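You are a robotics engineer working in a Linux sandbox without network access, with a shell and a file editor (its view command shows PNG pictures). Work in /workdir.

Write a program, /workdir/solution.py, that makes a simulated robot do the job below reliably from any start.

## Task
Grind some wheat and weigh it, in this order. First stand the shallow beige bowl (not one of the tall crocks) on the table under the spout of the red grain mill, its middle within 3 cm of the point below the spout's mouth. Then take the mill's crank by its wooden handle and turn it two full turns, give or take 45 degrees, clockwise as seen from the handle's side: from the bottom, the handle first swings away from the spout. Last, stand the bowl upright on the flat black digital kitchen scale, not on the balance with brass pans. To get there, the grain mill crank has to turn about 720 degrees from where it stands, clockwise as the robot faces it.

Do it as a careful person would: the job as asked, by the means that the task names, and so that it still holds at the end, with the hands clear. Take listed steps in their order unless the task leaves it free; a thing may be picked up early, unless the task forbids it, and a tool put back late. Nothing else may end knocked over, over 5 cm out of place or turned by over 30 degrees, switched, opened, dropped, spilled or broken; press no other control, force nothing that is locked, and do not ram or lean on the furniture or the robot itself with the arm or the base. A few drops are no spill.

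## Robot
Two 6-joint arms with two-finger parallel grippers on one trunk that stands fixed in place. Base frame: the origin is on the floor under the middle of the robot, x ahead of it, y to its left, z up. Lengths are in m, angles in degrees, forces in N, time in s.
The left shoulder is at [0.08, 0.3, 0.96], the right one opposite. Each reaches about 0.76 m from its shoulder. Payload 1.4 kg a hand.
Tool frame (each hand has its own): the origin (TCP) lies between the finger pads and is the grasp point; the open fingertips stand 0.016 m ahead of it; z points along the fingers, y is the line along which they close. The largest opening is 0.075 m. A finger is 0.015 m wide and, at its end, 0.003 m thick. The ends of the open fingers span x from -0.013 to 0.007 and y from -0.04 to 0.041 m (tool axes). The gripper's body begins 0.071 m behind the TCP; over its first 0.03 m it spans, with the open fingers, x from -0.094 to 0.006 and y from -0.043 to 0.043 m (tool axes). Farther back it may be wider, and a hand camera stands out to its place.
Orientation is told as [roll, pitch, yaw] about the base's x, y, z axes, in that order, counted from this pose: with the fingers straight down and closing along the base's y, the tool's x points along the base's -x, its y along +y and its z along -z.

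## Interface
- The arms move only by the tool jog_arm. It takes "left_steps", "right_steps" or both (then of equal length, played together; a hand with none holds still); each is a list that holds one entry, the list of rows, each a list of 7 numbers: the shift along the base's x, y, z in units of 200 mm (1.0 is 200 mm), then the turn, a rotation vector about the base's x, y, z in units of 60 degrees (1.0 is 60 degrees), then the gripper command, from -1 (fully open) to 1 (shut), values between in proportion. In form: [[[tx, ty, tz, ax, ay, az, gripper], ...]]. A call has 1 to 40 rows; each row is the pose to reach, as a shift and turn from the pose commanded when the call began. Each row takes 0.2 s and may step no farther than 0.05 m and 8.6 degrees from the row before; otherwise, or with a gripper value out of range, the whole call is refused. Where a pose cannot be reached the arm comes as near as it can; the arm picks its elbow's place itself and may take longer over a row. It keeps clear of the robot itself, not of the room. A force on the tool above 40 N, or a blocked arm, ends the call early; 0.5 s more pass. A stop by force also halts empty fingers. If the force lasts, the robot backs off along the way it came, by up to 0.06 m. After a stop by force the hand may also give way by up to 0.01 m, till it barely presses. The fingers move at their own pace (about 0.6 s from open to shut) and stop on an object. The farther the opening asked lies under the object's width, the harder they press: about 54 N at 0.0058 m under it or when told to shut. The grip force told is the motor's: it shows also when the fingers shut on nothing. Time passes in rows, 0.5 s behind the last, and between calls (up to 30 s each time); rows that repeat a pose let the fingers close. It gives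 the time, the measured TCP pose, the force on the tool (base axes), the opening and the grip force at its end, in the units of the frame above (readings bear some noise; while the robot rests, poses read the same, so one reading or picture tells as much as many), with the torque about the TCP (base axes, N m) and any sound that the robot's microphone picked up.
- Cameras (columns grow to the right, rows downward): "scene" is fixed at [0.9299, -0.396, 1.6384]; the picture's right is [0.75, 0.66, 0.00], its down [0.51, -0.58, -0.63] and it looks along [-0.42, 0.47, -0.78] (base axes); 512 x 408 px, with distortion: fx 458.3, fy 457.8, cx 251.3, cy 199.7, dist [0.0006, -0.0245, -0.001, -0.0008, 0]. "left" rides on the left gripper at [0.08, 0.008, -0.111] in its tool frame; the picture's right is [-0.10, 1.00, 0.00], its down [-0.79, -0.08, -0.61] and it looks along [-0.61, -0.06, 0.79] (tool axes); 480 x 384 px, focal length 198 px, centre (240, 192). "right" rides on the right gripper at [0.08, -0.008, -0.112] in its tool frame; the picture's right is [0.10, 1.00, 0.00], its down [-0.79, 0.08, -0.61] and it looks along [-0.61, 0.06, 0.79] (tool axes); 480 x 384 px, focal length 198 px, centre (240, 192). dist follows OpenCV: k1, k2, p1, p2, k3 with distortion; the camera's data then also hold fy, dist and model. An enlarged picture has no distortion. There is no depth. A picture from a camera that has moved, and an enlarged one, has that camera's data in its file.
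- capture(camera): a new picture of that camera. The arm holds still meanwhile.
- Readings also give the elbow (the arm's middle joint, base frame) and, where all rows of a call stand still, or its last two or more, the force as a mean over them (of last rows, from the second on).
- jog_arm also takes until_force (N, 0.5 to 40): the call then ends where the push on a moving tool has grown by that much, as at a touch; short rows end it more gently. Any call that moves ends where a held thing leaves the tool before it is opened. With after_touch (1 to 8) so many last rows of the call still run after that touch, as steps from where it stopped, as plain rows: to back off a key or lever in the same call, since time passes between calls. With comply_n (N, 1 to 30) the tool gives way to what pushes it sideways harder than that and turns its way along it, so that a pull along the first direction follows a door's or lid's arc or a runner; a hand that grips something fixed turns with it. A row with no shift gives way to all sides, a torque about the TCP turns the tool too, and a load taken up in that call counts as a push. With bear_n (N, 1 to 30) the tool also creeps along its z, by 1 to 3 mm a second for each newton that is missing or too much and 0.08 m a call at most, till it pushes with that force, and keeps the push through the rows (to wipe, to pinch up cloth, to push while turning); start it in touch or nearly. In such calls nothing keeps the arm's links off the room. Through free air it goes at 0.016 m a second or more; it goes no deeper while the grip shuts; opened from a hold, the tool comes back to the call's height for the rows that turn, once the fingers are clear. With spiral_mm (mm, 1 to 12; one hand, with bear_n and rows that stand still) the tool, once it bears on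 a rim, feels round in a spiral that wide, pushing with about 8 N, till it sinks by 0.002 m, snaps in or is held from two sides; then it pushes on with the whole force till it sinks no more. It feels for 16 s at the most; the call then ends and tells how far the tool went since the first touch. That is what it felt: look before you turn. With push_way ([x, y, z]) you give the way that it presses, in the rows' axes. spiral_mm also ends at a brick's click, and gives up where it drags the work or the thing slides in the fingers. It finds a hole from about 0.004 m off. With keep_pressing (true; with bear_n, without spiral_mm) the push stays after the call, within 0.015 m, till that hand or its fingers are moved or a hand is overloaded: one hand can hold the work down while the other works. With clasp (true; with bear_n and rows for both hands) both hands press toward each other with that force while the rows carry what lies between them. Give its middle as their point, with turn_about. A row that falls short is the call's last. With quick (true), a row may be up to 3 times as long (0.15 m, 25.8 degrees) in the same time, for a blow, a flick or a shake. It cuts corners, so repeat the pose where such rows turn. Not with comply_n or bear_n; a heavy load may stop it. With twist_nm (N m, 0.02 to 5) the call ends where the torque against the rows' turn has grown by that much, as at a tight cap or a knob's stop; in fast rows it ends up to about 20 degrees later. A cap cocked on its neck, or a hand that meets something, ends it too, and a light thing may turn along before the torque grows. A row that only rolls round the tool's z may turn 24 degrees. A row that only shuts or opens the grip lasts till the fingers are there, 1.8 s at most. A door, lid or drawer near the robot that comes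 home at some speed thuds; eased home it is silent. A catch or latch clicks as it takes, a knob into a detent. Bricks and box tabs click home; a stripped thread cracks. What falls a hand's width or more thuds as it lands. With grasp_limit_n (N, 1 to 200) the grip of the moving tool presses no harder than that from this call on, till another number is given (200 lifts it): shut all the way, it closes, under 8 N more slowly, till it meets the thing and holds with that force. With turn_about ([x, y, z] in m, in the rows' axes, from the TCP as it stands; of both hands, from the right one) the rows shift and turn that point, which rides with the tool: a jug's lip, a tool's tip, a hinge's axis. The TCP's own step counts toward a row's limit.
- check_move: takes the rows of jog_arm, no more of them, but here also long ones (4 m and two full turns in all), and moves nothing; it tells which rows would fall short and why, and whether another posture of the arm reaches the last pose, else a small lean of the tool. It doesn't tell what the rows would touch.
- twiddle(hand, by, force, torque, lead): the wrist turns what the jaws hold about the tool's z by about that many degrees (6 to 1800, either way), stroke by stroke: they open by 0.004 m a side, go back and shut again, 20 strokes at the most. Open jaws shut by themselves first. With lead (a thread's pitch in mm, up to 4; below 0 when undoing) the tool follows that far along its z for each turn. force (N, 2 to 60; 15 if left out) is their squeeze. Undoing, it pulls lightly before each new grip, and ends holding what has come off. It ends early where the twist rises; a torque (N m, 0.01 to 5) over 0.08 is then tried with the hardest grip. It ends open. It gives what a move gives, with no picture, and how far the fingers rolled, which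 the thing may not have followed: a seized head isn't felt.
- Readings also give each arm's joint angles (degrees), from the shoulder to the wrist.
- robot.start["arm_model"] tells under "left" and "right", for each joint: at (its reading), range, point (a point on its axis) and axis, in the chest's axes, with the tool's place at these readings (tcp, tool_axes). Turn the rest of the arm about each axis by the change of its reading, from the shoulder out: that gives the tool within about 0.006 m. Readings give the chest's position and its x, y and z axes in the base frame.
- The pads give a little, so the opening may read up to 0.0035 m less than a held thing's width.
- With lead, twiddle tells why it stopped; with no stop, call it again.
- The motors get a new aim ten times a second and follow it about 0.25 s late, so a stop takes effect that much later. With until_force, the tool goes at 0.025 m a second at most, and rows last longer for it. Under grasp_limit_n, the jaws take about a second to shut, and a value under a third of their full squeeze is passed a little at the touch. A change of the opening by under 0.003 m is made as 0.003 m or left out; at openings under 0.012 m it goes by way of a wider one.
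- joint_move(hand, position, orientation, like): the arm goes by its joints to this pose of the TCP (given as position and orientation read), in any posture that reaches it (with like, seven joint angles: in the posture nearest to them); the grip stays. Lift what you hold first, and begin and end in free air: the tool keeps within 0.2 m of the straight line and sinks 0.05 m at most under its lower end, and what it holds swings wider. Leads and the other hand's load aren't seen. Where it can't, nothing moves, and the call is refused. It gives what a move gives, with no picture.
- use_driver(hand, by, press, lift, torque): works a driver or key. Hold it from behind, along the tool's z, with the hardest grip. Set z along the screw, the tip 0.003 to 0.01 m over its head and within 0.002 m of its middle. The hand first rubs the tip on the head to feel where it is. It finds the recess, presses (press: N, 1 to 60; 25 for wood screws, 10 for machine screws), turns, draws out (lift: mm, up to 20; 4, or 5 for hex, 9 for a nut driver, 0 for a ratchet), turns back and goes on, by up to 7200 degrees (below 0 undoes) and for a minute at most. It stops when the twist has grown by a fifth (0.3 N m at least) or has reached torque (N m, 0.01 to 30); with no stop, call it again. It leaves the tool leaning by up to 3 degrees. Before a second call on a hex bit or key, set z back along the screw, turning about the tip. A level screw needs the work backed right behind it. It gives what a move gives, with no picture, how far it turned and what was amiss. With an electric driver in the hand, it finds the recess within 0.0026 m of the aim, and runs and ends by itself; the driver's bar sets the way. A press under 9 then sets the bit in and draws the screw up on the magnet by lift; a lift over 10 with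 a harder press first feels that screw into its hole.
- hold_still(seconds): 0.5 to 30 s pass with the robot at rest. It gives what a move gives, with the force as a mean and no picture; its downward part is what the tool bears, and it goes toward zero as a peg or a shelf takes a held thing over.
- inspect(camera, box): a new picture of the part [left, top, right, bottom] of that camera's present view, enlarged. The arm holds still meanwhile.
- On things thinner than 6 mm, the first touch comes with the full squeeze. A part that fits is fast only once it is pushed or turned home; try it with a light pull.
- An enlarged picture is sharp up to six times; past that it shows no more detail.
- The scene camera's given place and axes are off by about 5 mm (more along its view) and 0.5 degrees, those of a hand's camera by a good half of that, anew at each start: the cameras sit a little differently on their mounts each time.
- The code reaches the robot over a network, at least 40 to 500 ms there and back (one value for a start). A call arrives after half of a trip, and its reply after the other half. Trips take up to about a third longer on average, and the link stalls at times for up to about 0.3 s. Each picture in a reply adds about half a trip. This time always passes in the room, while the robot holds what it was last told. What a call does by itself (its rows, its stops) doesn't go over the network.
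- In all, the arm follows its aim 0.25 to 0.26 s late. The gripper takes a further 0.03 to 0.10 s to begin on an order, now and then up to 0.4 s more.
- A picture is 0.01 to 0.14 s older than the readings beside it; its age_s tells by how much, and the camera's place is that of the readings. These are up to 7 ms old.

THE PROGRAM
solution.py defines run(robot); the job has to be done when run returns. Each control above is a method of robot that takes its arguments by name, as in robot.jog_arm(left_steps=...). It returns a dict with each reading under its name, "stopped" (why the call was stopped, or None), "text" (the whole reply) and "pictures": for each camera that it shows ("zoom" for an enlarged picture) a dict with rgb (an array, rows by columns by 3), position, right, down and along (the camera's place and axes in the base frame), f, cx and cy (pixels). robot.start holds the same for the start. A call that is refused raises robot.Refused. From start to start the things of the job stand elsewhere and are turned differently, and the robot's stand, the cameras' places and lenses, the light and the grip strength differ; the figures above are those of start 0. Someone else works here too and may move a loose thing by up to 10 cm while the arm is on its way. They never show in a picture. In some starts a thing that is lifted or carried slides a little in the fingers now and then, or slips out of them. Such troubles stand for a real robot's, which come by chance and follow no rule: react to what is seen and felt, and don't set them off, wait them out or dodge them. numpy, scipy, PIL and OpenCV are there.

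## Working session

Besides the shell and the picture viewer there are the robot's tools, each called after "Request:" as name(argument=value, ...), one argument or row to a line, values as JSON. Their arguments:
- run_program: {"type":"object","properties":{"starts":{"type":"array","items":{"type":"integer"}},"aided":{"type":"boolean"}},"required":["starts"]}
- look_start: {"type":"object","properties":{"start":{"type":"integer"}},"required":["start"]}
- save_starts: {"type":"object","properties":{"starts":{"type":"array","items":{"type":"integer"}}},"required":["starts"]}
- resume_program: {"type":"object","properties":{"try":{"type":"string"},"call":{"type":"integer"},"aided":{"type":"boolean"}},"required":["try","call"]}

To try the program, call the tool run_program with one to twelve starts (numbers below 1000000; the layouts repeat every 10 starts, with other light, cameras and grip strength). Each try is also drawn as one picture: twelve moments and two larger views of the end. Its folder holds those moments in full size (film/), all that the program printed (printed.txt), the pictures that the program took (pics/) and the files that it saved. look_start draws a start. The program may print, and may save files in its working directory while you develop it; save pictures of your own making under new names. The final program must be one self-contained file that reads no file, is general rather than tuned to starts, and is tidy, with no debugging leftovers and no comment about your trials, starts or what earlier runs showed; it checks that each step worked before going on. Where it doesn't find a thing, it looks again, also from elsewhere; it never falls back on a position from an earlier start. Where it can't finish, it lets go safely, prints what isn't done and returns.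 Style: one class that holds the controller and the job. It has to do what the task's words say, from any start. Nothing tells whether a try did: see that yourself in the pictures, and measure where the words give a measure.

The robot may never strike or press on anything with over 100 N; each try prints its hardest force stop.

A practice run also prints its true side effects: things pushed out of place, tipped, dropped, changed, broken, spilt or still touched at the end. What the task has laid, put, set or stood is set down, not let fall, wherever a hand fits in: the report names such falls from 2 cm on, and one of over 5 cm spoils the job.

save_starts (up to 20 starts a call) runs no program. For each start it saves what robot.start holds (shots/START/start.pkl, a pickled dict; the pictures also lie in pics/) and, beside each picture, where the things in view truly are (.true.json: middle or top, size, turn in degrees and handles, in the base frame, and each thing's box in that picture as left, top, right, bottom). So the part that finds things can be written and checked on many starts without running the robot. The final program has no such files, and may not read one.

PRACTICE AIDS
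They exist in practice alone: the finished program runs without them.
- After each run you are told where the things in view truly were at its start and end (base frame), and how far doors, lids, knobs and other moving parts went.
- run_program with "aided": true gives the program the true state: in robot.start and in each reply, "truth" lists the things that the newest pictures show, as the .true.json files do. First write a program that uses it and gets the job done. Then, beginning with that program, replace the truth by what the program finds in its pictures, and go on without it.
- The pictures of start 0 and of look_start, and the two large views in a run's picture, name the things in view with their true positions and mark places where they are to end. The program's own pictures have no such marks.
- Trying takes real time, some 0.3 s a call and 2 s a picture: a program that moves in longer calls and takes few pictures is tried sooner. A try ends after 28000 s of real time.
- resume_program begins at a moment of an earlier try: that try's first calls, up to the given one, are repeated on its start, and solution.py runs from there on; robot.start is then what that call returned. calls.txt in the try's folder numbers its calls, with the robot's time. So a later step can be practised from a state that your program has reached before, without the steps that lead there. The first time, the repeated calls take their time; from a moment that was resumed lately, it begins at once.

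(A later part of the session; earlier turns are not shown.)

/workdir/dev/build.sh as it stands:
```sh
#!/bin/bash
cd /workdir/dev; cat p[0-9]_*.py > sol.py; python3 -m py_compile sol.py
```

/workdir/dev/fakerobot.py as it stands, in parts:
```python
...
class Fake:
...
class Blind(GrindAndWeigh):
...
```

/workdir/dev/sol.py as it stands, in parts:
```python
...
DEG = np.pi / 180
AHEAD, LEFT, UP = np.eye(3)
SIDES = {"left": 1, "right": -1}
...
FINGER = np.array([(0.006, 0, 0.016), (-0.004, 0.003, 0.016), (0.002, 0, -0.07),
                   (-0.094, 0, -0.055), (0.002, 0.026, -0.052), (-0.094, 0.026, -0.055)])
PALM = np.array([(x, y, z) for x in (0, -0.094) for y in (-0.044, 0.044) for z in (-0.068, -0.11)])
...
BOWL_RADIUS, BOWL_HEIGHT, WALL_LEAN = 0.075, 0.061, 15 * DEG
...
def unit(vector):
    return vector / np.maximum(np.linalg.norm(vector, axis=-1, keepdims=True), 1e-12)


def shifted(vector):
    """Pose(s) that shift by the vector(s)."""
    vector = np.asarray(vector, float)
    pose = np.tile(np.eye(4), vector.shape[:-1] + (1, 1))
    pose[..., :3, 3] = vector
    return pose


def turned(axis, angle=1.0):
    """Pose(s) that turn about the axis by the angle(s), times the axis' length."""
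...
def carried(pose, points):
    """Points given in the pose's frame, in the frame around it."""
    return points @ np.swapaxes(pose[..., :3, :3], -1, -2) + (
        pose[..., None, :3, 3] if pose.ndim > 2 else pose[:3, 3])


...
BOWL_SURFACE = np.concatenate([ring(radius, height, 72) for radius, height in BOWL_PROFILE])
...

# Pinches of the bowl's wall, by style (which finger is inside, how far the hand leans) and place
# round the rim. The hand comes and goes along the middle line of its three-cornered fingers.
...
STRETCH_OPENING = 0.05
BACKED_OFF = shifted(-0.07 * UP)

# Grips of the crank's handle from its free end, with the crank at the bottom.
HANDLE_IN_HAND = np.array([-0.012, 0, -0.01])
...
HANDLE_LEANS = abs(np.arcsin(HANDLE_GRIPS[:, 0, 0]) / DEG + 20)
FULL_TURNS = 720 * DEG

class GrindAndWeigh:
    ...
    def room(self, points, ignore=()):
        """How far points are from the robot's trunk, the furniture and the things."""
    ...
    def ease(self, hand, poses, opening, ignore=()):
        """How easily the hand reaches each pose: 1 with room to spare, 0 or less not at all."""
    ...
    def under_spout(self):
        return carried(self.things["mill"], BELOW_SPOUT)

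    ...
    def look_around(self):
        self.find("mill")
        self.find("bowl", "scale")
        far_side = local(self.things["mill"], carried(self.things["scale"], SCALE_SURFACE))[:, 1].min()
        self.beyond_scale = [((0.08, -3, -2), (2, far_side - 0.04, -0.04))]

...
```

View /workdir/runs/012_start28/film.png

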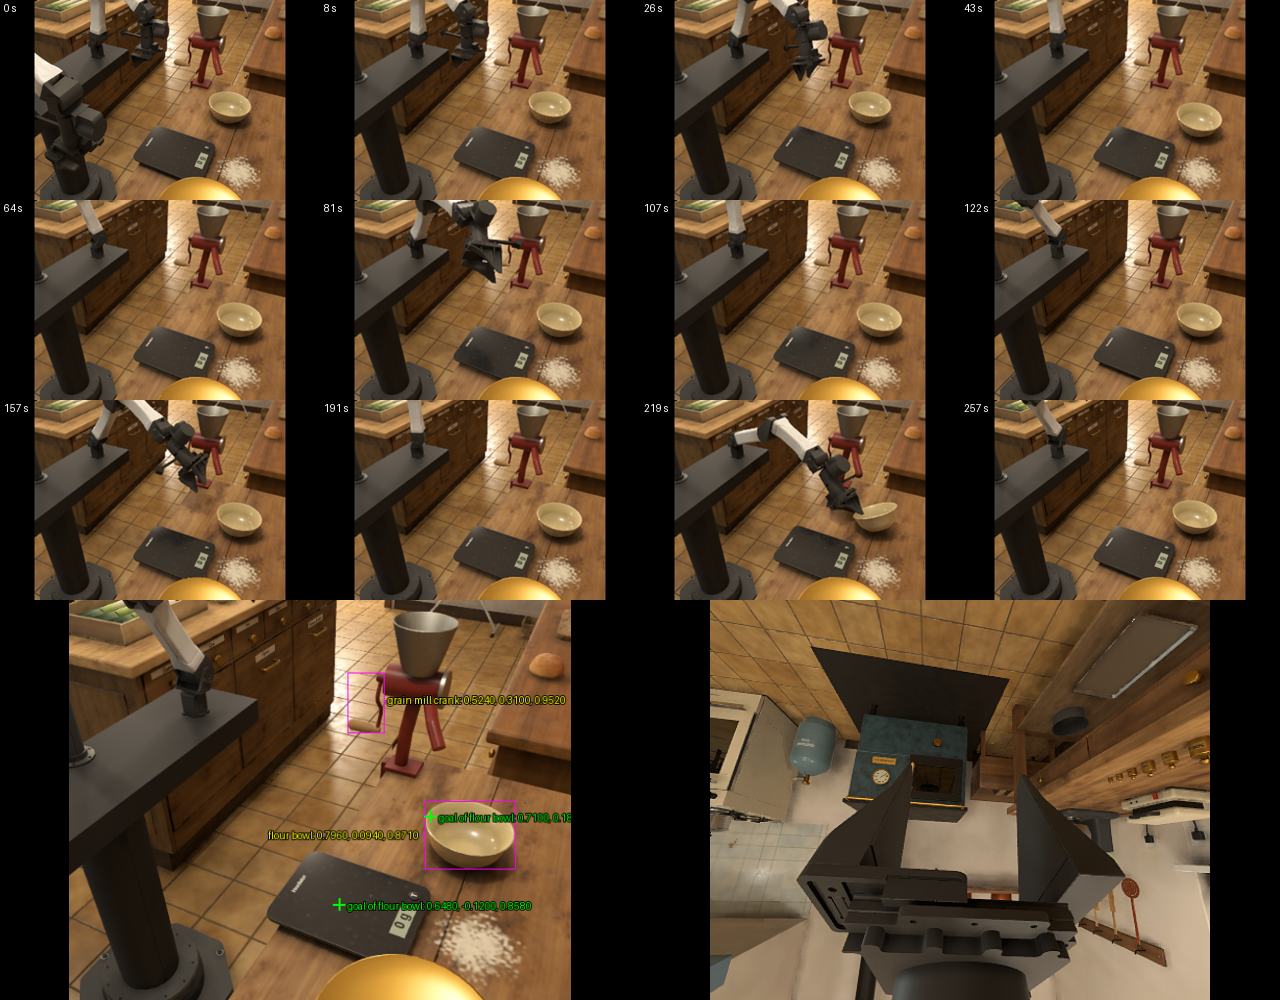

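```bash
cd /workdir/dev; export OMP_NUM_THREADS=1; mkdir -p bak1; cp p?_*.py bak1/; python3 - <<'E'
def sub(f,a,b):
    s=open(f).read(); assert s.count(a)==1,(f,a,s.count(a)); open(f,'w').write(s.replace(a,b))
def between(f,a,b,new):
    s=open(f).read(); i=s.index(a); j=s.index(b,i); open(f,'w').write(s[:i]+new+s[j:])
between('p1_head.py',"# Pinches of the bowl's wall, by style","# Grips of the crank's handle",'''# Pinches of the bowl's wall, by tipping, style (which finger is inside, how far the hand leans
# along the wall) and place round the rim. A hand that must stretch out flatter than the wall
# stands tips the bowl as the fingers shut; it sinks to keep the bowl low, and rights it on the way.
PINCH_OPENING, CARRYING_HEIGHT, DROOP = 0.05, 0.015, 0.02
PINCHES = np.array([[turned(UP, np.arange(0, 360, 5) * DEG)
                     @ shifted([BOWL_RADIUS - 0.002, 0, BOWL_HEIGHT]) @ turned(LEFT, WALL_LEAN + tipping)
                     @ shifted([0.008 * np.tan(tipping), 0, -0.008]) @ turned(unit(AHEAD + LEFT), np.pi)
                     @ turned(UP, flip) @ turned(LEFT, -lean) @ shifted(0.005 * AHEAD)
                     for flip in (0, np.pi) for lean in np.arange(5, 66, 10) * DEG]
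                    for tipping in np.arange(0, 57, 7) * DEG])
TIPPINGS = np.arange(0, 57, 7)[:, None, None] * DEG
PINCHES_ALOFT = shifted(-0.03 * np.sin(TIPPINGS[..., None]) * UP) @ PINCHES
# The hand comes and goes along the middle line of its three-cornered fingers.
OFF_THE_RIM = turned(LEFT, 22 * DEG) @ shifted(-0.08 * UP) @ turned(LEFT, -22 * DEG)

''')
sub('p1_head.py','FULL_TURNS =','BACKED_OFF = shifted(-0.07 * UP)\nFULL_TURNS =')
E
./build.sh; cat > t21.py <<'E'
# coverage of far bowls by the unified pinch family
import sys,pickle,time
from sol import *
from fakerobot import Fake,Blind
np.set_printoptions(suppress=True,linewidth=200,precision=3)
def one(i):
    f=Fake(i);j=f.job=Blind(f);j.say=[];j.look_around();b=j.things['bowl'][:3,3].copy();out=[f'layout {i} bowl {b} spout {j.under_spout()}']
    for dx in np.arange(0.1,-0.03,-0.025):
        line=''
        for dy in np.arange(0.1,-0.101,-0.025):
            p=b+[dx,dy,0]
            if np.hypot(dx,dy)>0.101 or j.room(p+BOWL_SURFACE[::6],['bowl','table']).min()<0.0: line+='     .      ';continue
            best=(-9,)
            for h in SIDES:
                e=np.minimum(*(j.ease(h,shifted(p)@PINCHES@bk,PINCH_OPENING,['bowl']) for bk in (np.eye(4),OFF_THE_RIM)))
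                c=np.exp(-6*e)+0.09*(TIPPINGS/(30*DEG))**1.5
                k=np.unravel_index(c.argmin(),c.shape);best=max(best,(-c[k],h[0],e[k],k))
            _,h,e,k=best;line+=f' {h}{e:5.2f}/{k[0]*7:2d}/{k[1]%7}'
        out.append(f'{dx:6.3f} '+line)
    print('\n'.join(out),flush=True)
from multiprocessing import Pool
Pool(2).map(one,eval(sys.argv[1]),1)
E
time python3 t21.py 'range(10)'
```

```text
layout 0 bowl [0.736 0.12  0.84 ] spout [0.713 0.189 0.84 ]
 0.100      .           .           .           .       l 0.54/42/5     .           .           .           .      
 0.075      .           .       l 0.66/28/5 l 0.66/28/5 l 0.66/28/5 l 0.55/28/5 l 0.60/35/5     .           .      
 0.050      .       l 0.72/21/5 l 0.70/14/5 l 0.80/14/5 l 0.70/14/5 l 0.72/21/5 l 0.70/21/5 l 0.66/28/5     .      
 0.025      .       l 0.74/ 7/5 l 0.78/ 0/5 l 0.80/ 0/5 l 0.88/ 7/5 l 0.85/ 7/5 l 0.80/14/5 l 0.77/14/5     .      
 0.000  l 0.65/14/5 l 0.83/ 0/5 l 0.93/ 0/5 l 0.93/ 0/5 l 0.93/ 0/5 l 0.93/ 0/5 l 0.93/ 0/5 l 0.88/ 7/5     .      
-0.025      .       l 0.91/ 0/5 l 0.96/ 0/5 l 0.96/ 0/5 l 0.96/ 0/5 l 0.96/ 0/5 l 0.96/ 0/5 l 0.96/ 0/5     .      
layout 1 bowl [0.659 0.257 0.84 ] spout [0.653 0.34  0.84 ]
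 0.100      .           .           .           .       l 0.93/ 0/5     .           .           .           .      
 0.075      .           .       l 0.94/ 0/4 l 0.94/ 0/4 l 0.94/ 0/4 l 0.94/ 0/4 l 0.94/ 0/4     .           .      
 0.050      .       l 0.94/ 0/4 l 0.94/ 0/4 l 0.94/ 0/4 l 0.94/ 0/4 l 0.94/ 0/4 l 0.94/ 0/4 l 0.94/ 0/4     .      
 0.025      .       l 0.94/ 0/4 l 0.94/ 0/4 l 0.94/ 0/4 l 0.94/ 0/4 l 0.94/ 0/4 l 0.94/ 0/4 l 0.94/ 0/4     .      
 0.000  l 0.94/ 0/4 l 0.96/ 0/5 l 0.96/ 0/5 l 0.96/ 0/5 l 0.96/ 0/5 l 0.98/ 0/0 l 0.96/ 0/5 l 0.96/ 0/5     .      
-0.025      .       l 0.98/ 0/0 l 0.98/ 0/0 l 0.98/ 0/0 l 0.98/ 0/0 l 0.98/ 0/0 l 0.98/ 0/0 l 0.98/ 0/0     .      
layout 2 bowl [ 0.773 -0.085  0.84 ] spout [ 0.521 -0.019  0.84 ]
 0.100      .           .           .           .           .           .           .           .           .      
 0.075      .           .           .           .           .           .           .           .           .      
 0.050      .           .           .           .           .           .           .           .           .      
 0.025      .           .           .           .           .           .           .           .           .      
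 0.000  r 0.55/28/5 r 0.66/28/5 r 0.72/21/5 r 0.55/14/5 r 0.80/14/5 r 0.80/14/5 r 0.78/ 7/5 r 0.77/ 7/5 r 0.78/14/4
-0.025      .       r 0.78/14/5 r 0.61/ 7/5 r 0.88/ 7/5 r 0.75/ 0/5 r 0.93/ 0/5 r 0.93/ 0/5 r 0.93/ 0/5     .      
layout 5 bowl [ 0.735 -0.465  0.84 ] spout [ 0.571 -0.292  0.84 ]
 0.100      .           .           .           .           .           .           .           .           .      
 0.075      .           .       r 0.72/21/5     .           .           .           .           .           .      
 0.050      .       r 0.87/ 7/5 r 0.73/ 7/5 r 0.80/14/5     .           .           .           .           .      
 0.025      .       r 0.93/ 0/5 r 0.93/ 0/5 r 0.93/ 0/5 r 0.81/ 0/5     .           .           .           .      
 0.000  r 0.94/ 0/4 r 0.94/ 0/4 r 0.94/ 0/4 r 0.93/ 0/5 r 0.93/ 0/5 r 0.93/ 0/5     .           .           .      
-0.025      .       r 0.94/ 0/4 r 0.94/ 0/4 r 0.94/ 0/4 r 0.94/ 0/4 r 0.94/ 0/4 r 0.94/ 0/4     .           .      
layout 3 bowl [ 0.714 -0.155  0.84 ] spout [ 0.699 -0.091  0.84 ]
 0.100      .           .           .           .       r 0.66/28/5     .           .           .           .      
 0.075      .           .       r 0.72/21/5 r 0.66/14/5 r 0.80/14/5 r 0.80/14/5 r 0.67/ 7/5     .           .      
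 0.050      .       r 0.80/14/5 r 0.84/ 7/5 r 0.88/ 7/5 r 0.80/ 0/5 r 0.93/ 0/5 r 0.93/ 0/5 r 0.74/ 0/5     .      
 0.025      .       r 0.93/ 0/5 r 0.93/ 0/5 r 0.93/ 0/5 r 0.93/ 0/5 r 0.93/ 0/5 r 0.94/ 0/4 r 0.94/ 0/4     .      
 0.000  r 0.88/ 7/5 r 0.93/ 0/5 r 0.94/ 0/4 r 0.94/ 0/4 r 0.94/ 0/4 r 0.94/ 0/4 r 0.94/ 0/4 r 0.94/ 0/4 r 0.94/ 0/4
-0.025      .       r 0.96/ 0/5 r 0.96/ 0/5 r 0.94/ 0/4 r 0.94/ 0/4 r 0.94/ 0/4 r 0.94/ 0/4 r 0.94/ 0/4     .      
layout 6 bowl [ 0.766 -0.375  0.84 ] spout [ 0.704 -0.157  0.84 ]
 0.100      .           .           .           .           .           .           .           .           .      
 0.075      .           .       r 0.48/28/5 r 0.60/35/5 r 0.60/35/5     .           .           .           .      
 0.050      .       r 0.72/21/5 r 0.72/21/5 r 0.72/21/5 r 0.72/21/5 r 0.69/21/5     .           .           .      
 0.025      .       r 0.85/ 7/5 r 0.84/ 7/5 r 0.79/ 7/5 r 0.70/ 7/5 r 0.80/14/5 r 0.80/14/5     .           .      
 0.000  r 0.93/ 0/5 r 0.93/ 0/5 r 0.93/ 0/5 r 0.93/ 0/5 r 0.87/ 0/5 r 0.87/ 0/5 r 0.73/ 0/5 r 0.88/ 7/5     .      
-0.025      .       r 0.94/ 0/4 r 0.94/ 0/4 r 0.94/ 0/4 r 0.94/ 0/4 r 0.91/ 0/4 r 0.75/ 0/4 r 0.74/ 0/5     .      
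layout 7 bowl [ 0.762 -0.366  0.84 ] spout [ 0.678 -0.189  0.84 ]
 0.100      .           .           .           .       r 0.42/42/6     .           .           .           .      
 0.075      .           .       r 0.61/28/5 r 0.58/28/5 r 0.51/28/5 r 0.60/35/5     .           .           .      
 0.050      .       r 0.72/21/5 r 0.72/21/5 r 0.72/21/5 r 0.72/21/5 r 0.72/21/5 r 0.72/21/5     .           .      
 0.025      .       r 0.88/ 7/5 r 0.88/ 7/5 r 0.88/ 7/5 r 0.86/ 7/5 r 0.76/ 7/5 r 0.62/ 7/5 r 0.80/14/5     .      
 0.000  r 0.93/ 0/5 r 0.93/ 0/5 r 0.93/ 0/5 r 0.93/ 0/5 r 0.93/ 0/5 r 0.93/ 0/5 r 0.93/ 0/5 r 0.91/ 0/5 r 0.70/ 0/5
-0.025      .       r 0.94/ 0/4 r 0.94/ 0/4 r 0.94/ 0/4 r 0.94/ 0/4 r 0.94/ 0/4 r 0.93/ 0/4 r 0.93/ 0/5     .      
layout 8 bowl [0.771 0.139 0.84 ] spout [0.715 0.181 0.84 ]
 0.100      .           .           .           .       l 0.30/56/2     .           .           .           .      
 0.075      .           .       l 0.47/49/3 l 0.49/49/0 l 0.44/42/6 l 0.49/49/0 l 0.47/49/2     .           .      
 0.050      .       l 0.50/42/5 l 0.54/35/5 l 0.60/35/5 l 0.60/35/5 l 0.60/35/5 l 0.60/35/5 l 0.54/42/5     .      
 0.025      .       l 0.60/35/5 l 0.56/21/5 l 0.72/21/5 l 0.72/21/5 l 0.72/21/5 l 0.56/21/5 l 0.66/28/5     .      
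 0.000  l 0.57/35/5 l 0.57/21/5 l 0.79/14/5 l 0.76/ 7/5 l 0.84/ 7/5 l 0.68/ 7/5 l 0.80/14/5 l 0.66/14/5 l 0.72/21/5
-0.025      .       l 0.54/14/5 l 0.70/ 0/5 l 0.93/ 0/5 l 0.93/ 0/5 l 0.93/ 0/5 l 0.86/ 0/5 l 0.88/ 7/5     .      multiprocessing.pool.RemoteTraceback: 
"""
Traceback (most recent call last):
  File "/workdir/dev/t21.py", line 18, in one
    _,h,e,k=best;line+=f' {h}{e:5.2f}/{k[0]*7:2d}/{k[1]%7}'
    ^^^^^^^
ValueError: not enough values to unpack (expected 4, got 1)
"""

The above exception was the direct cause of the following exception:

Traceback (most recent call last):
  File "/workdir/dev/t21.py", line 22, in <module>
    Pool(2).map(one,eval(sys.argv[1]),1)
    ~~~~~~~~~~~^^^^^^^^^^^^^^^^^^^^^^^^^
ValueError: not enough values to unpack (expected 4, got 1)

real	0m29.295s
user	0m54.134s
sys	0m0.853s
```

```bash
cd /workdir/dev; export OMP_NUM_THREADS=1; sed -i "s/best=(-9,)/best=(-1e9,)/; s/j.room(p+BOWL_SURFACE\[::6\],\['bowl','table'\]).min()<0.0/box_gap(local(j.things['scale'],p),-SCALE_CORNER,SCALE_CORNER)<0.06/" t21.py; python3 t21.py '[2,4,9,6]'; cat > t22.py <<'E'
from sol import *
from scipy.spatial import cKDTree
np.set_printoptions(suppress=True,linewidth=200,precision=0)
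rng=np.random.default_rng(0)
def cloud(v,n=6000):
    w=rng.dirichlet(np.ones(len(v))*0.15,n);return np.r_[v,w@v]
prof=np.array([(0,0.002),(0.041,0.002),(0.053,0.011),(0.0615,0.0225),(0.0675,0.04),(0.073,0.059)])
t=np.linspace(0,5,400);pr=np.c_[np.interp(t,range(6),prof[:,0]),np.interp(t,range(6),prof[:,1])];tree=cKDTree(pr)
def gap(p): return tree.query(np.c_[np.hypot(p[:,0],p[:,1]),p[:,2]])[0].min()-0.002
fc=cloud(FINGER);pc=cloud(PALM)
op=float(__import__('sys').argv[1])
for flip in (0,1):
  for name in ('inner','outer','palm','table'):
    M=np.zeros((9,7))
    for a in range(9):
        for b in range(7):
            P=PINCHES[a,flip*7+b,0];g=9
            fs=[(fc+op/2*LEFT)*[1,s,1] for s in (1,-1)];fs.sort(key=lambda f:carried(P,f)[0,0]+-carried(P,f)[0,2])
            for s in np.linspace(0,1,9):
                Q=P@shifted(s*OFF_THE_RIM[:3,3])
                if name=='table': g=min(g,min(carried(Q,f)[:,2].min() for f in fs+[pc]))
                else: g=min(g,gap(carried(Q,{'inner':fs[0],'outer':fs[1],'palm':pc}[name])))
            M[a,b]=g*1e3
    print(flip,name);print(M.T)
E
python3 t22.py 0.05
```

```text
layout 4 bowl [ 0.903 -0.301  0.84 ] spout [ 0.705 -0.159  0.84 ]
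 0.100      .           .           .           .       r-1.00/ 0/0     .           .           .           .      
 0.075      .           .       r-1.00/ 0/0 r-1.00/ 0/0 r-1.00/ 0/0 r-1.00/ 0/0 r-1.00/ 0/0     .           .      
 0.050      .       r-1.00/ 0/0 r-1.00/ 0/0 r-1.00/ 0/0 r-1.00/ 0/0 r-1.00/ 0/0 r-1.00/ 0/0 r-1.00/ 0/0     .      
 0.025      .       r-1.00/ 0/0 r-1.00/ 0/0 r-1.00/ 0/0 r-1.00/ 0/0 r-1.00/ 0/0 r-1.00/ 0/0 r-1.00/ 0/0     .      
 0.000  r-0.48/56/1 r-0.39/56/1 r-0.31/56/1 r-0.27/56/1 r-0.26/56/1 r-0.27/56/1 r-0.31/56/1 r-0.39/56/1 r-0.49/56/1
-0.025      .       r 0.38/56/0 r 0.38/56/0 r 0.38/56/0 r 0.38/56/0 r 0.38/56/0 r 0.38/56/0 r 0.38/56/0     .      
layout 2 bowl [ 0.773 -0.085  0.84 ] spout [ 0.521 -0.019  0.84 ]
 0.100      .           .           .           .       r-0.14/56/1     .           .           .           .      
 0.075      .           .       r 0.25/56/1 r 0.38/56/0 r 0.36/49/3 r 0.49/49/0 r 0.44/42/5     .           .      
 0.050      .       r 0.39/49/3 r 0.49/49/0 r 0.54/42/5 r 0.51/35/5 r 0.60/35/5 r 0.50/28/5 r 0.59/28/5     .      
 0.025      .       r 0.50/35/5 r 0.60/35/5 r 0.66/28/5 r 0.66/28/5 r 0.71/21/5 r 0.72/21/5 r 0.56/14/5     .      
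 0.000  r 0.55/28/5 r 0.66/28/5 r 0.72/21/5 r 0.55/14/5 r 0.80/14/5 r 0.80/14/5 r 0.78/ 7/5 r 0.77/ 7/5 r 0.78/14/4
-0.025      .       r 0.78/14/5 r 0.61/ 7/5 r 0.88/ 7/5 r 0.75/ 0/5 r 0.93/ 0/5 r 0.93/ 0/5 r 0.93/ 0/5     .      
layout 9 bowl [ 0.826 -0.276  0.84 ] spout [ 0.745 -0.127  0.84 ]
 0.100      .           .           .           .       r-1.00/ 0/0     .           .           .           .      
 0.075      .           .       r-0.31/56/1 r-0.23/56/1 r-0.18/56/1 r-0.18/56/1 r-0.19/56/1     .           .      
 0.050      .       r 0.38/56/0 r 0.38/56/0 r 0.38/56/0 r 0.36/49/3 r 0.37/49/2 r 0.36/49/3 r 0.38/56/0     .      
 0.025      .       r 0.54/42/5 r 0.54/42/5 r 0.49/35/5 r 0.53/35/5 r 0.55/35/5 r 0.53/35/5 r 0.48/35/5     .      
 0.000  r 0.65/28/5 r 0.66/28/5 r 0.66/28/5 r 0.66/28/5 r 0.51/21/5 r 0.53/21/5 r 0.51/21/5 r 0.66/28/5 r 0.66/28/5
-0.025      .       r 0.70/14/5 r 0.80/14/5 r 0.80/14/5 r 0.80/14/5 r 0.80/14/5 r 0.80/14/5 r 0.80/14/5     .      
layout 6 bowl [ 0.766 -0.375  0.84 ] spout [ 0.704 -0.157  0.84 ]
 0.100      .           .           .           .       r 0.49/49/0     .           .           .           .      
 0.075      .           .       r 0.48/28/5 r 0.60/35/5 r 0.60/35/5 r 0.60/35/5 r 0.58/35/5     .           .      
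 0.050      .       r 0.72/21/5 r 0.72/21/5 r 0.72/21/5 r 0.72/21/5 r 0.69/21/5 r 0.55/21/5 r 0.66/28/5     .      
 0.025      .       r 0.85/ 7/5 r 0.84/ 7/5 r 0.79/ 7/5 r 0.70/ 7/5 r 0.80/14/5 r 0.80/14/5 r 0.78/14/5     .      
 0.000  r 0.93/ 0/5 r 0.93/ 0/5 r 0.93/ 0/5 r 0.93/ 0/5 r 0.87/ 0/5 r 0.87/ 0/5 r 0.73/ 0/5 r 0.88/ 7/5 r 0.65/ 7/5
-0.025      .       r 0.94/ 0/4 r 0.94/ 0/4 r 0.94/ 0/4 r 0.94/ 0/4 r 0.91/ 0/4 r 0.75/ 0/4 r 0.74/ 0/5     .      
0 inner
[[19. 19. 19. 19. 18. 17. 16. 15. 12.]
 [21. 21. 20. 20. 19. 18. 17. 15. 13.]
 [22. 21. 20. 20. 19. 18. 17. 15. 13.]
 [21. 20. 20. 19. 19. 18. 16. 15. 12.]
 [19. 19. 19. 18. 18. 17. 16. 15. 12.]
 [16. 17. 17. 17. 17. 16. 15. 14. 12.]
 [12. 13. 14. 14. 14. 14. 14. 13. 11.]]
0 outer
[[22. 21. 19. 16. 14. 10.  7.  4.  1.]
 [22. 21. 19. 16. 13.  9.  6.  3.  0.]
 [22. 21. 18. 15. 12.  9.  5.  2. -1.]
 [23. 21. 18. 15. 12.  8.  5.  2. -1.]
 [23. 21. 18. 15. 12.  9.  5.  2. -1.]
 [22. 21. 19. 16. 13.  9.  6.  3.  0.]
 [22. 21. 19. 17. 14. 10.  7.  4.  1.]]
0 palm
[[60. 60. 59. 59. 59. 59. 59. 59. 59.]
 [57. 57. 57. 57. 57. 57. 57. 57. 57.]
 [53. 54. 54. 54. 54. 55. 55. 55. 55.]
 [48. 49. 49. 50. 50. 51. 51. 51. 51.]
 [42. 43. 44. 45. 45. 46. 46. 47. 47.]
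 [34. 36. 38. 39. 40. 40. 41. 41. 42.]
 [25. 27. 30. 32. 33. 34. 35. 35. 36.]]
0 table
[[30. 28. 25. 23. 21. 20. 18. 17. 15.]
 [29. 27. 25. 23. 22. 20. 19. 17. 15.]
 [28. 26. 24. 23. 21. 20. 19. 18. 13.]
 [28. 26. 24. 22. 21. 20. 19. 18. 12.]
 [28. 26. 24. 23. 21. 20. 19. 17.  9.]
 [29. 27. 25. 23. 22. 21. 20. 14.  7.]
 [31. 28. 26. 24. 23. 22. 16. 10.  4.]]
1 inner
[[19. 19. 19. 19. 18. 17. 16. 15. 12.]
 [21. 21. 20. 20. 19. 18. 17. 15. 13.]
 [22. 21. 20. 20. 19. 18. 17. 15. 13.]
 [21. 20. 20. 19. 19. 18. 16. 15. 12.]
 [19. 19. 19. 18. 18. 17. 16. 15. 12.]
 [16. 17. 17. 17. 17. 16. 15. 14. 12.]
 [12. 13. 14. 14. 14. 14. 14. 13. 11.]]
1 outer
[[22. 21. 19. 16. 14. 10.  7.  4.  1.]
 [22. 21. 19. 16. 13.  9.  6.  3.  0.]
 [22. 21. 18. 15. 12.  9.  5.  2. -1.]
 [23. 21. 18. 15. 12.  8.  5.  2. -1.]
 [23. 21. 18. 15. 12.  9.  5.  2. -1.]
 [22. 21. 19. 16. 13.  9.  6.  3.  0.]
 [22. 21. 19. 17. 14. 10.  7.  4.  1.]]
1 palm
[[60. 60. 59. 59. 59. 59. 59. 59. 59.]
 [57. 57. 57. 57. 57. 57. 57. 57. 57.]
 [53. 54. 54. 54. 55. 55. 55. 55. 55.]
 [48. 49. 50. 50. 50. 51. 51. 51. 51.]
 [42. 43. 44. 45. 45. 46. 46. 47. 47.]
 [34. 36. 37. 39. 39. 40. 41. 41. 42.]
 [25. 28. 29. 31. 32. 33. 34. 35. 35.]]
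1 table
[[30. 28. 25. 23. 21. 20. 18. 17. 15.]
 [29. 27. 25. 23. 22. 20. 19. 17. 15.]
 [28. 26. 24. 23. 21. 20. 19. 18. 13.]
 [28. 26. 24. 22. 21. 20. 19. 18. 12.]
 [28. 26. 24. 23. 21. 20. 19. 17.  9.]
 [29. 27. 25. 23. 22. 21. 20. 14.  7.]
 [31. 28. 26. 24. 23. 22. 16. 10.  4.]]
```

```bash
cd /workdir; cut -c1-170 runs/011_start4/log.txt | sed -n 1,45p; cut -c1-170 runs/012_start29/log.txt | sed -n 8,40p
```

```text
[pic 0 call 1 scene] bowl [0.904, -0.306, 0.871] tilt 0 crank -0.0
locate mill any [0.686 0.037 1.04 ] tilt 0 match 0.90
[pic 1 call 2 scene] bowl [0.904, -0.306, 0.871] tilt 0 crank -0.0
locate bowl any [ 0.903 -0.301  0.84 ] tilt 0 match 0.95
locate scale any [ 0.556 -0.348  0.84 ] tilt 0 match 0.98
> bring_bowl 0.013
  [pic 2 call 3 scene] bowl [0.904, -0.306, 0.871] tilt 0 crank -0.0
  locate bowl near [ 0.903 -0.301  0.84 ] tilt 0 match 0.96
  locate scale near [ 0.556 -0.348  0.84 ] tilt 0 match 0.98
  plan_carry left ease -1.00 style 11 places 0..0 (call 3, t 0.0)
  plan_carry right ease -1.00 style 6 places 25..24 (call 3, t 0.0)
  > draw_bowl right
      park left None P[0.082 0.528 1.098] off[ 2 -1  0 -1  0  0] F[ 2  0 -2] w0.0749 f0.0 (call 7, t 22.5)
      grip right 0.0499 P[ 0.289 -0.169  1.006] off[0 0 0 0 0 0] F[0 0 0] w0.0499 f0.1 (call 8, t 23.5)
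    go right True P[ 0.769 -0.318  0.916] off[ 1  2 12  0 -1  0] F[0 0 2] w0.0499 f0.0 (call 11, t 37.1)
    [pic 3 call 12 scene] bowl [0.904, -0.306, 0.871] tilt 0 crank -0.0
    locate bowl near [ 0.903 -0.301  0.84 ] tilt 0 match 0.96
      [pic 4 call 13 right] bowl [0.904, -0.306, 0.871] tilt 0 crank -0.0
      measure bowl 0.89 [ -8.4 -11.2 -11.9   5.3  -2.1  -1.9   0. ]
    correct True shift [ 3.7 11.3 -1.3] turn [-2.8 -0.4 -5.2] crank 0.0 (call 13, t 37.1)
      move right True P[ 0.762 -0.34   0.909] off[ 1  1 11 -1 -1  0] F[-2  1  3] w0.0499 f0.1 (call 14, t 38.8)
      move right True P[ 0.763 -0.337  0.902] off[-1 -3  6  0 -1  0] F[-4  0  1] w0.0499 f0.0 (call 15, t 39.6)
      move right True P[ 0.765 -0.331  0.904] off[-1 -2  5  0 -1  0] F[-8  0  0] w0.0499 f0.2 (call 16, t 40.3)
    settle True miss [-0.3 -0.3 -1.7  0.2 -0.1  0. ] (call 16, t 40.3)
    move right True P[ 0.798 -0.326  0.896] off[ 0 -1  8  0 -1  0] F[-11   0   2] w0.0499 f0.2 (call 17, t 41.7)
    settle True miss [ 0.2  0.7  0.5  0.2 -0.2  0.3] (call 17, t 41.7)
      [pic 5 call 18 right] bowl [0.904, -0.306, 0.871] tilt 0 crank -0.0
      measure bowl 0.83 [-0.3  4.3  1.2 -0.   0.1  0.   0. ]
    correct True shift [ 4.1  6.9 -2.4] turn [-2.7 -0.4 -5.2] crank 0.0 (call 18, t 41.7)
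      move right True P[ 0.835 -0.317  0.909] off[ 4 -2 30  0 -4  0] F[-5  0  4] w0.0502 f0.8 (call 19, t 43.8)
        move right True P[ 0.831 -0.318  0.879] off[ 3 -3 17  0 -3  0] F[-2  0  3] w0.0502 f0.4 (call 20, t 44.6)
        move right True P[ 0.831 -0.317  0.882] off[ 4 -2 14  0 -3  0] F[ 7  0 -2] w0.0502 f0.8 (call 21, t 45.3)
        move right True P[ 0.831 -0.317  0.881] off[ 3 -2  9  0 -3  0] F[ 4  0 -1] w0.0502 f0.3 (call 22, t 46.1)
      settle True miss [-0.1  0.3 -5.4 -0.1  0.1 -0.1] (call 22, t 46.1)
      grip right 0.0036 P[ 0.825 -0.316  0.861] off[ -3  -1 -11   0   2   0] F[6 0 0] w0.0036 f55.4 (call 23, t 47.2)
    pinch right True P[ 0.825 -0.316  0.861] off[ -3  -1 -11   0   2   0] F[6 0 0] w0.0036 f55.4 (call 23, t 47.2)
    move right True P[ 0.664 -0.288  0.901] off[25 -3 22  0 -7  0] F[11  0  3] w0.0034 f54.8 (call 25, t 55.9)
    relax right None P[ 0.665 -0.289  0.901] off[ 1 -1  1  0 -1  0] F[2 1 2] w0.0034 f55.0 (call 26, t 56.9)
    grip right 0.0195 P[ 0.665 -0.289  0.904] off[ 1 -1  3  0 -1  0] F[-6 -1 -2] w0.0195 f0.1 (call 27, t 57.8)
    grip right 0.0494 P[ 0.665 -0.289  0.904] off[ 1 -1  3  0 -1  0] F[-1  0  1] w0.0494 f0.0 (call 28, t 58.8)
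    move right True P[ 0.638 -0.293  0.962] off[ 1  1 -6  0  0  0] F[3 0 0] w0.0494 f0.0 (call 29, t 60.9)
  park right None P[ 0.081 -0.532  1.1  ] off[ 1 -3  2 -1  0  1] F[ 2 -2  4] w0.0494 f0.1 (call 33, t 80.9)
  [pic 6 call 34 scene] bowl [0.743, -0.273, 0.871] tilt 0 crank -0.0
  locate bowl near [ 0.744 -0.269  0.84 ] tilt 0 match 0.97
  locate scale near [ 0.557 -0.347  0.84 ] tilt 0 match 1.00
  locate bowl near [ 0.826 -0.266  0.84 ] tilt 0 match 0.93
  locate scale near [ 0.508 -0.309  0.84 ] tilt 0 match 0.98
  plan_carry left ease -1.00 style 11 places 0..0 (call 3, t 0.0)
  plan_carry right ease -0.20 style 6 places 25..27 (call 3, t 0.0)
  > draw_bowl right
      park left None P[0.082 0.53  1.097] off[ 2  1 -1  0  0  0] F[1 1 3] w0.075 f0.0 (call 6, t 19.3)
      grip right 0.0501 P[ 0.398 -0.303  0.885] off[0 0 0 0 0 0] F[1 0 1] w0.0501 f0.1 (call 7, t 20.6)
    go right True P[ 0.706 -0.29   0.943] off[ 1 -1  8  0  0  0] F[-10  -1   0] w0.0501 f0.1 (call 9, t 30.1)
    [pic 3 call 10 scene] bowl [0.823, -0.273, 0.871] tilt 0 crank -0.0
    locate bowl near [ 0.826 -0.266  0.84 ] tilt 0 match 0.94
      [pic 4 call 11 right] bowl [0.823, -0.273, 0.871] tilt 0 crank -0.0
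      measure bowl 0.94 [-7.6 -2.7  4.9 -0.  -3.4 -0.2  0. ]
    correct True shift [ 2.1  3.  -9.1] turn [-3.4 -0.5  0.4] crank 0.0 (call 11, t 30.1)
    settle True miss [ 2.7  1.5 -1.4  0.3  3.   0. ] (call 11, t 30.1)
    move right True P[ 0.731 -0.289  0.93 ] off[ 0 -3  6  0 -1  0] F[-9 -1 -1] w0.0501 f0.1 (call 12, t 33.2)
      move right True P[ 0.731 -0.288  0.924] off[ 1 -3  5  0 -1  0] F[-6  0  0] w0.0501 f0.1 (call 13, t 34.4)
    settle True miss [ 0.4 -1.3 -0.1  0.1  0.  -0.1] (call 13, t 34.4)
      [pic 5 call 14 right] bowl [0.823, -0.273, 0.871] tilt 0 crank -0.0
      measure bowl 0.96 [-0.1  0.1  1.   0.   0.  -0.1  0. ]
    correct True shift [  2.1   3.  -10.1] turn [-3.3 -0.6  0.3] crank 0.0 (call 14, t 34.4)
      move right True P[ 0.755 -0.282  0.902] off[ 1 -2  6  0 -1  0] F[-13  -2  -1] w0.0501 f0.1 (call 15, t 37.1)
      settle True miss [ 0.4 -0.3  1.5 -0.  -0.3  0.2] (call 15, t 37.1)
      grip right 0.0036 P[ 0.75  -0.282  0.889] off[-4 -2 -6  0  2  0] F[-8  0  0] w0.0036 f58.1 (call 16, t 38.6)
    pinch right True P[ 0.75  -0.282  0.889] off[-4 -2 -6  0  2  0] F[-8  0  0] w0.0036 f58.1 (call 16, t 38.6)
    move right True P[ 0.619 -0.217  0.903] off[14 -6  6  0 -3 -1] F[13  1  1] w0.0036 f58.1 (call 18, t 47.3)
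    relax right None P[ 0.62  -0.219  0.902] off[ 0 -2 -1  0  0  0] F[ 0 -1  0] w0.0036 f57.9 (call 19, t 48.4)
    grip right 0.0196 P[ 0.619 -0.219  0.901] off[ 0 -2 -2  0  0  0] F[4 1 2] w0.0196 f0.0 (call 20, t 49.7)
    grip right 0.0496 P[ 0.619 -0.22   0.901] off[-1 -3 -2  0  0  0] F[0 0 0] w0.0496 f0.1 (call 21, t 51.9)
    move right True P[ 0.599 -0.226  0.955] off[  0  -1 -13   0   1   0] F[ 0  0 -1] w0.0496 f0.1 (call 22, t 54.2)
  park right None P[ 0.081 -0.531  1.1  ] off[ 1 -2  2  0  0  1] F[ 3  1 -2] w0.0496 f0.0 (call 26, t 75.7)
  [pic 6 call 27 scene] bowl [0.684, -0.201, 0.871] tilt 0 crank -0.0
  locate bowl near [ 0.688 -0.194  0.84 ] tilt 0 match 0.93
  locate scale near [ 0.508 -0.31   0.84 ] tilt 0 match 0.99
```

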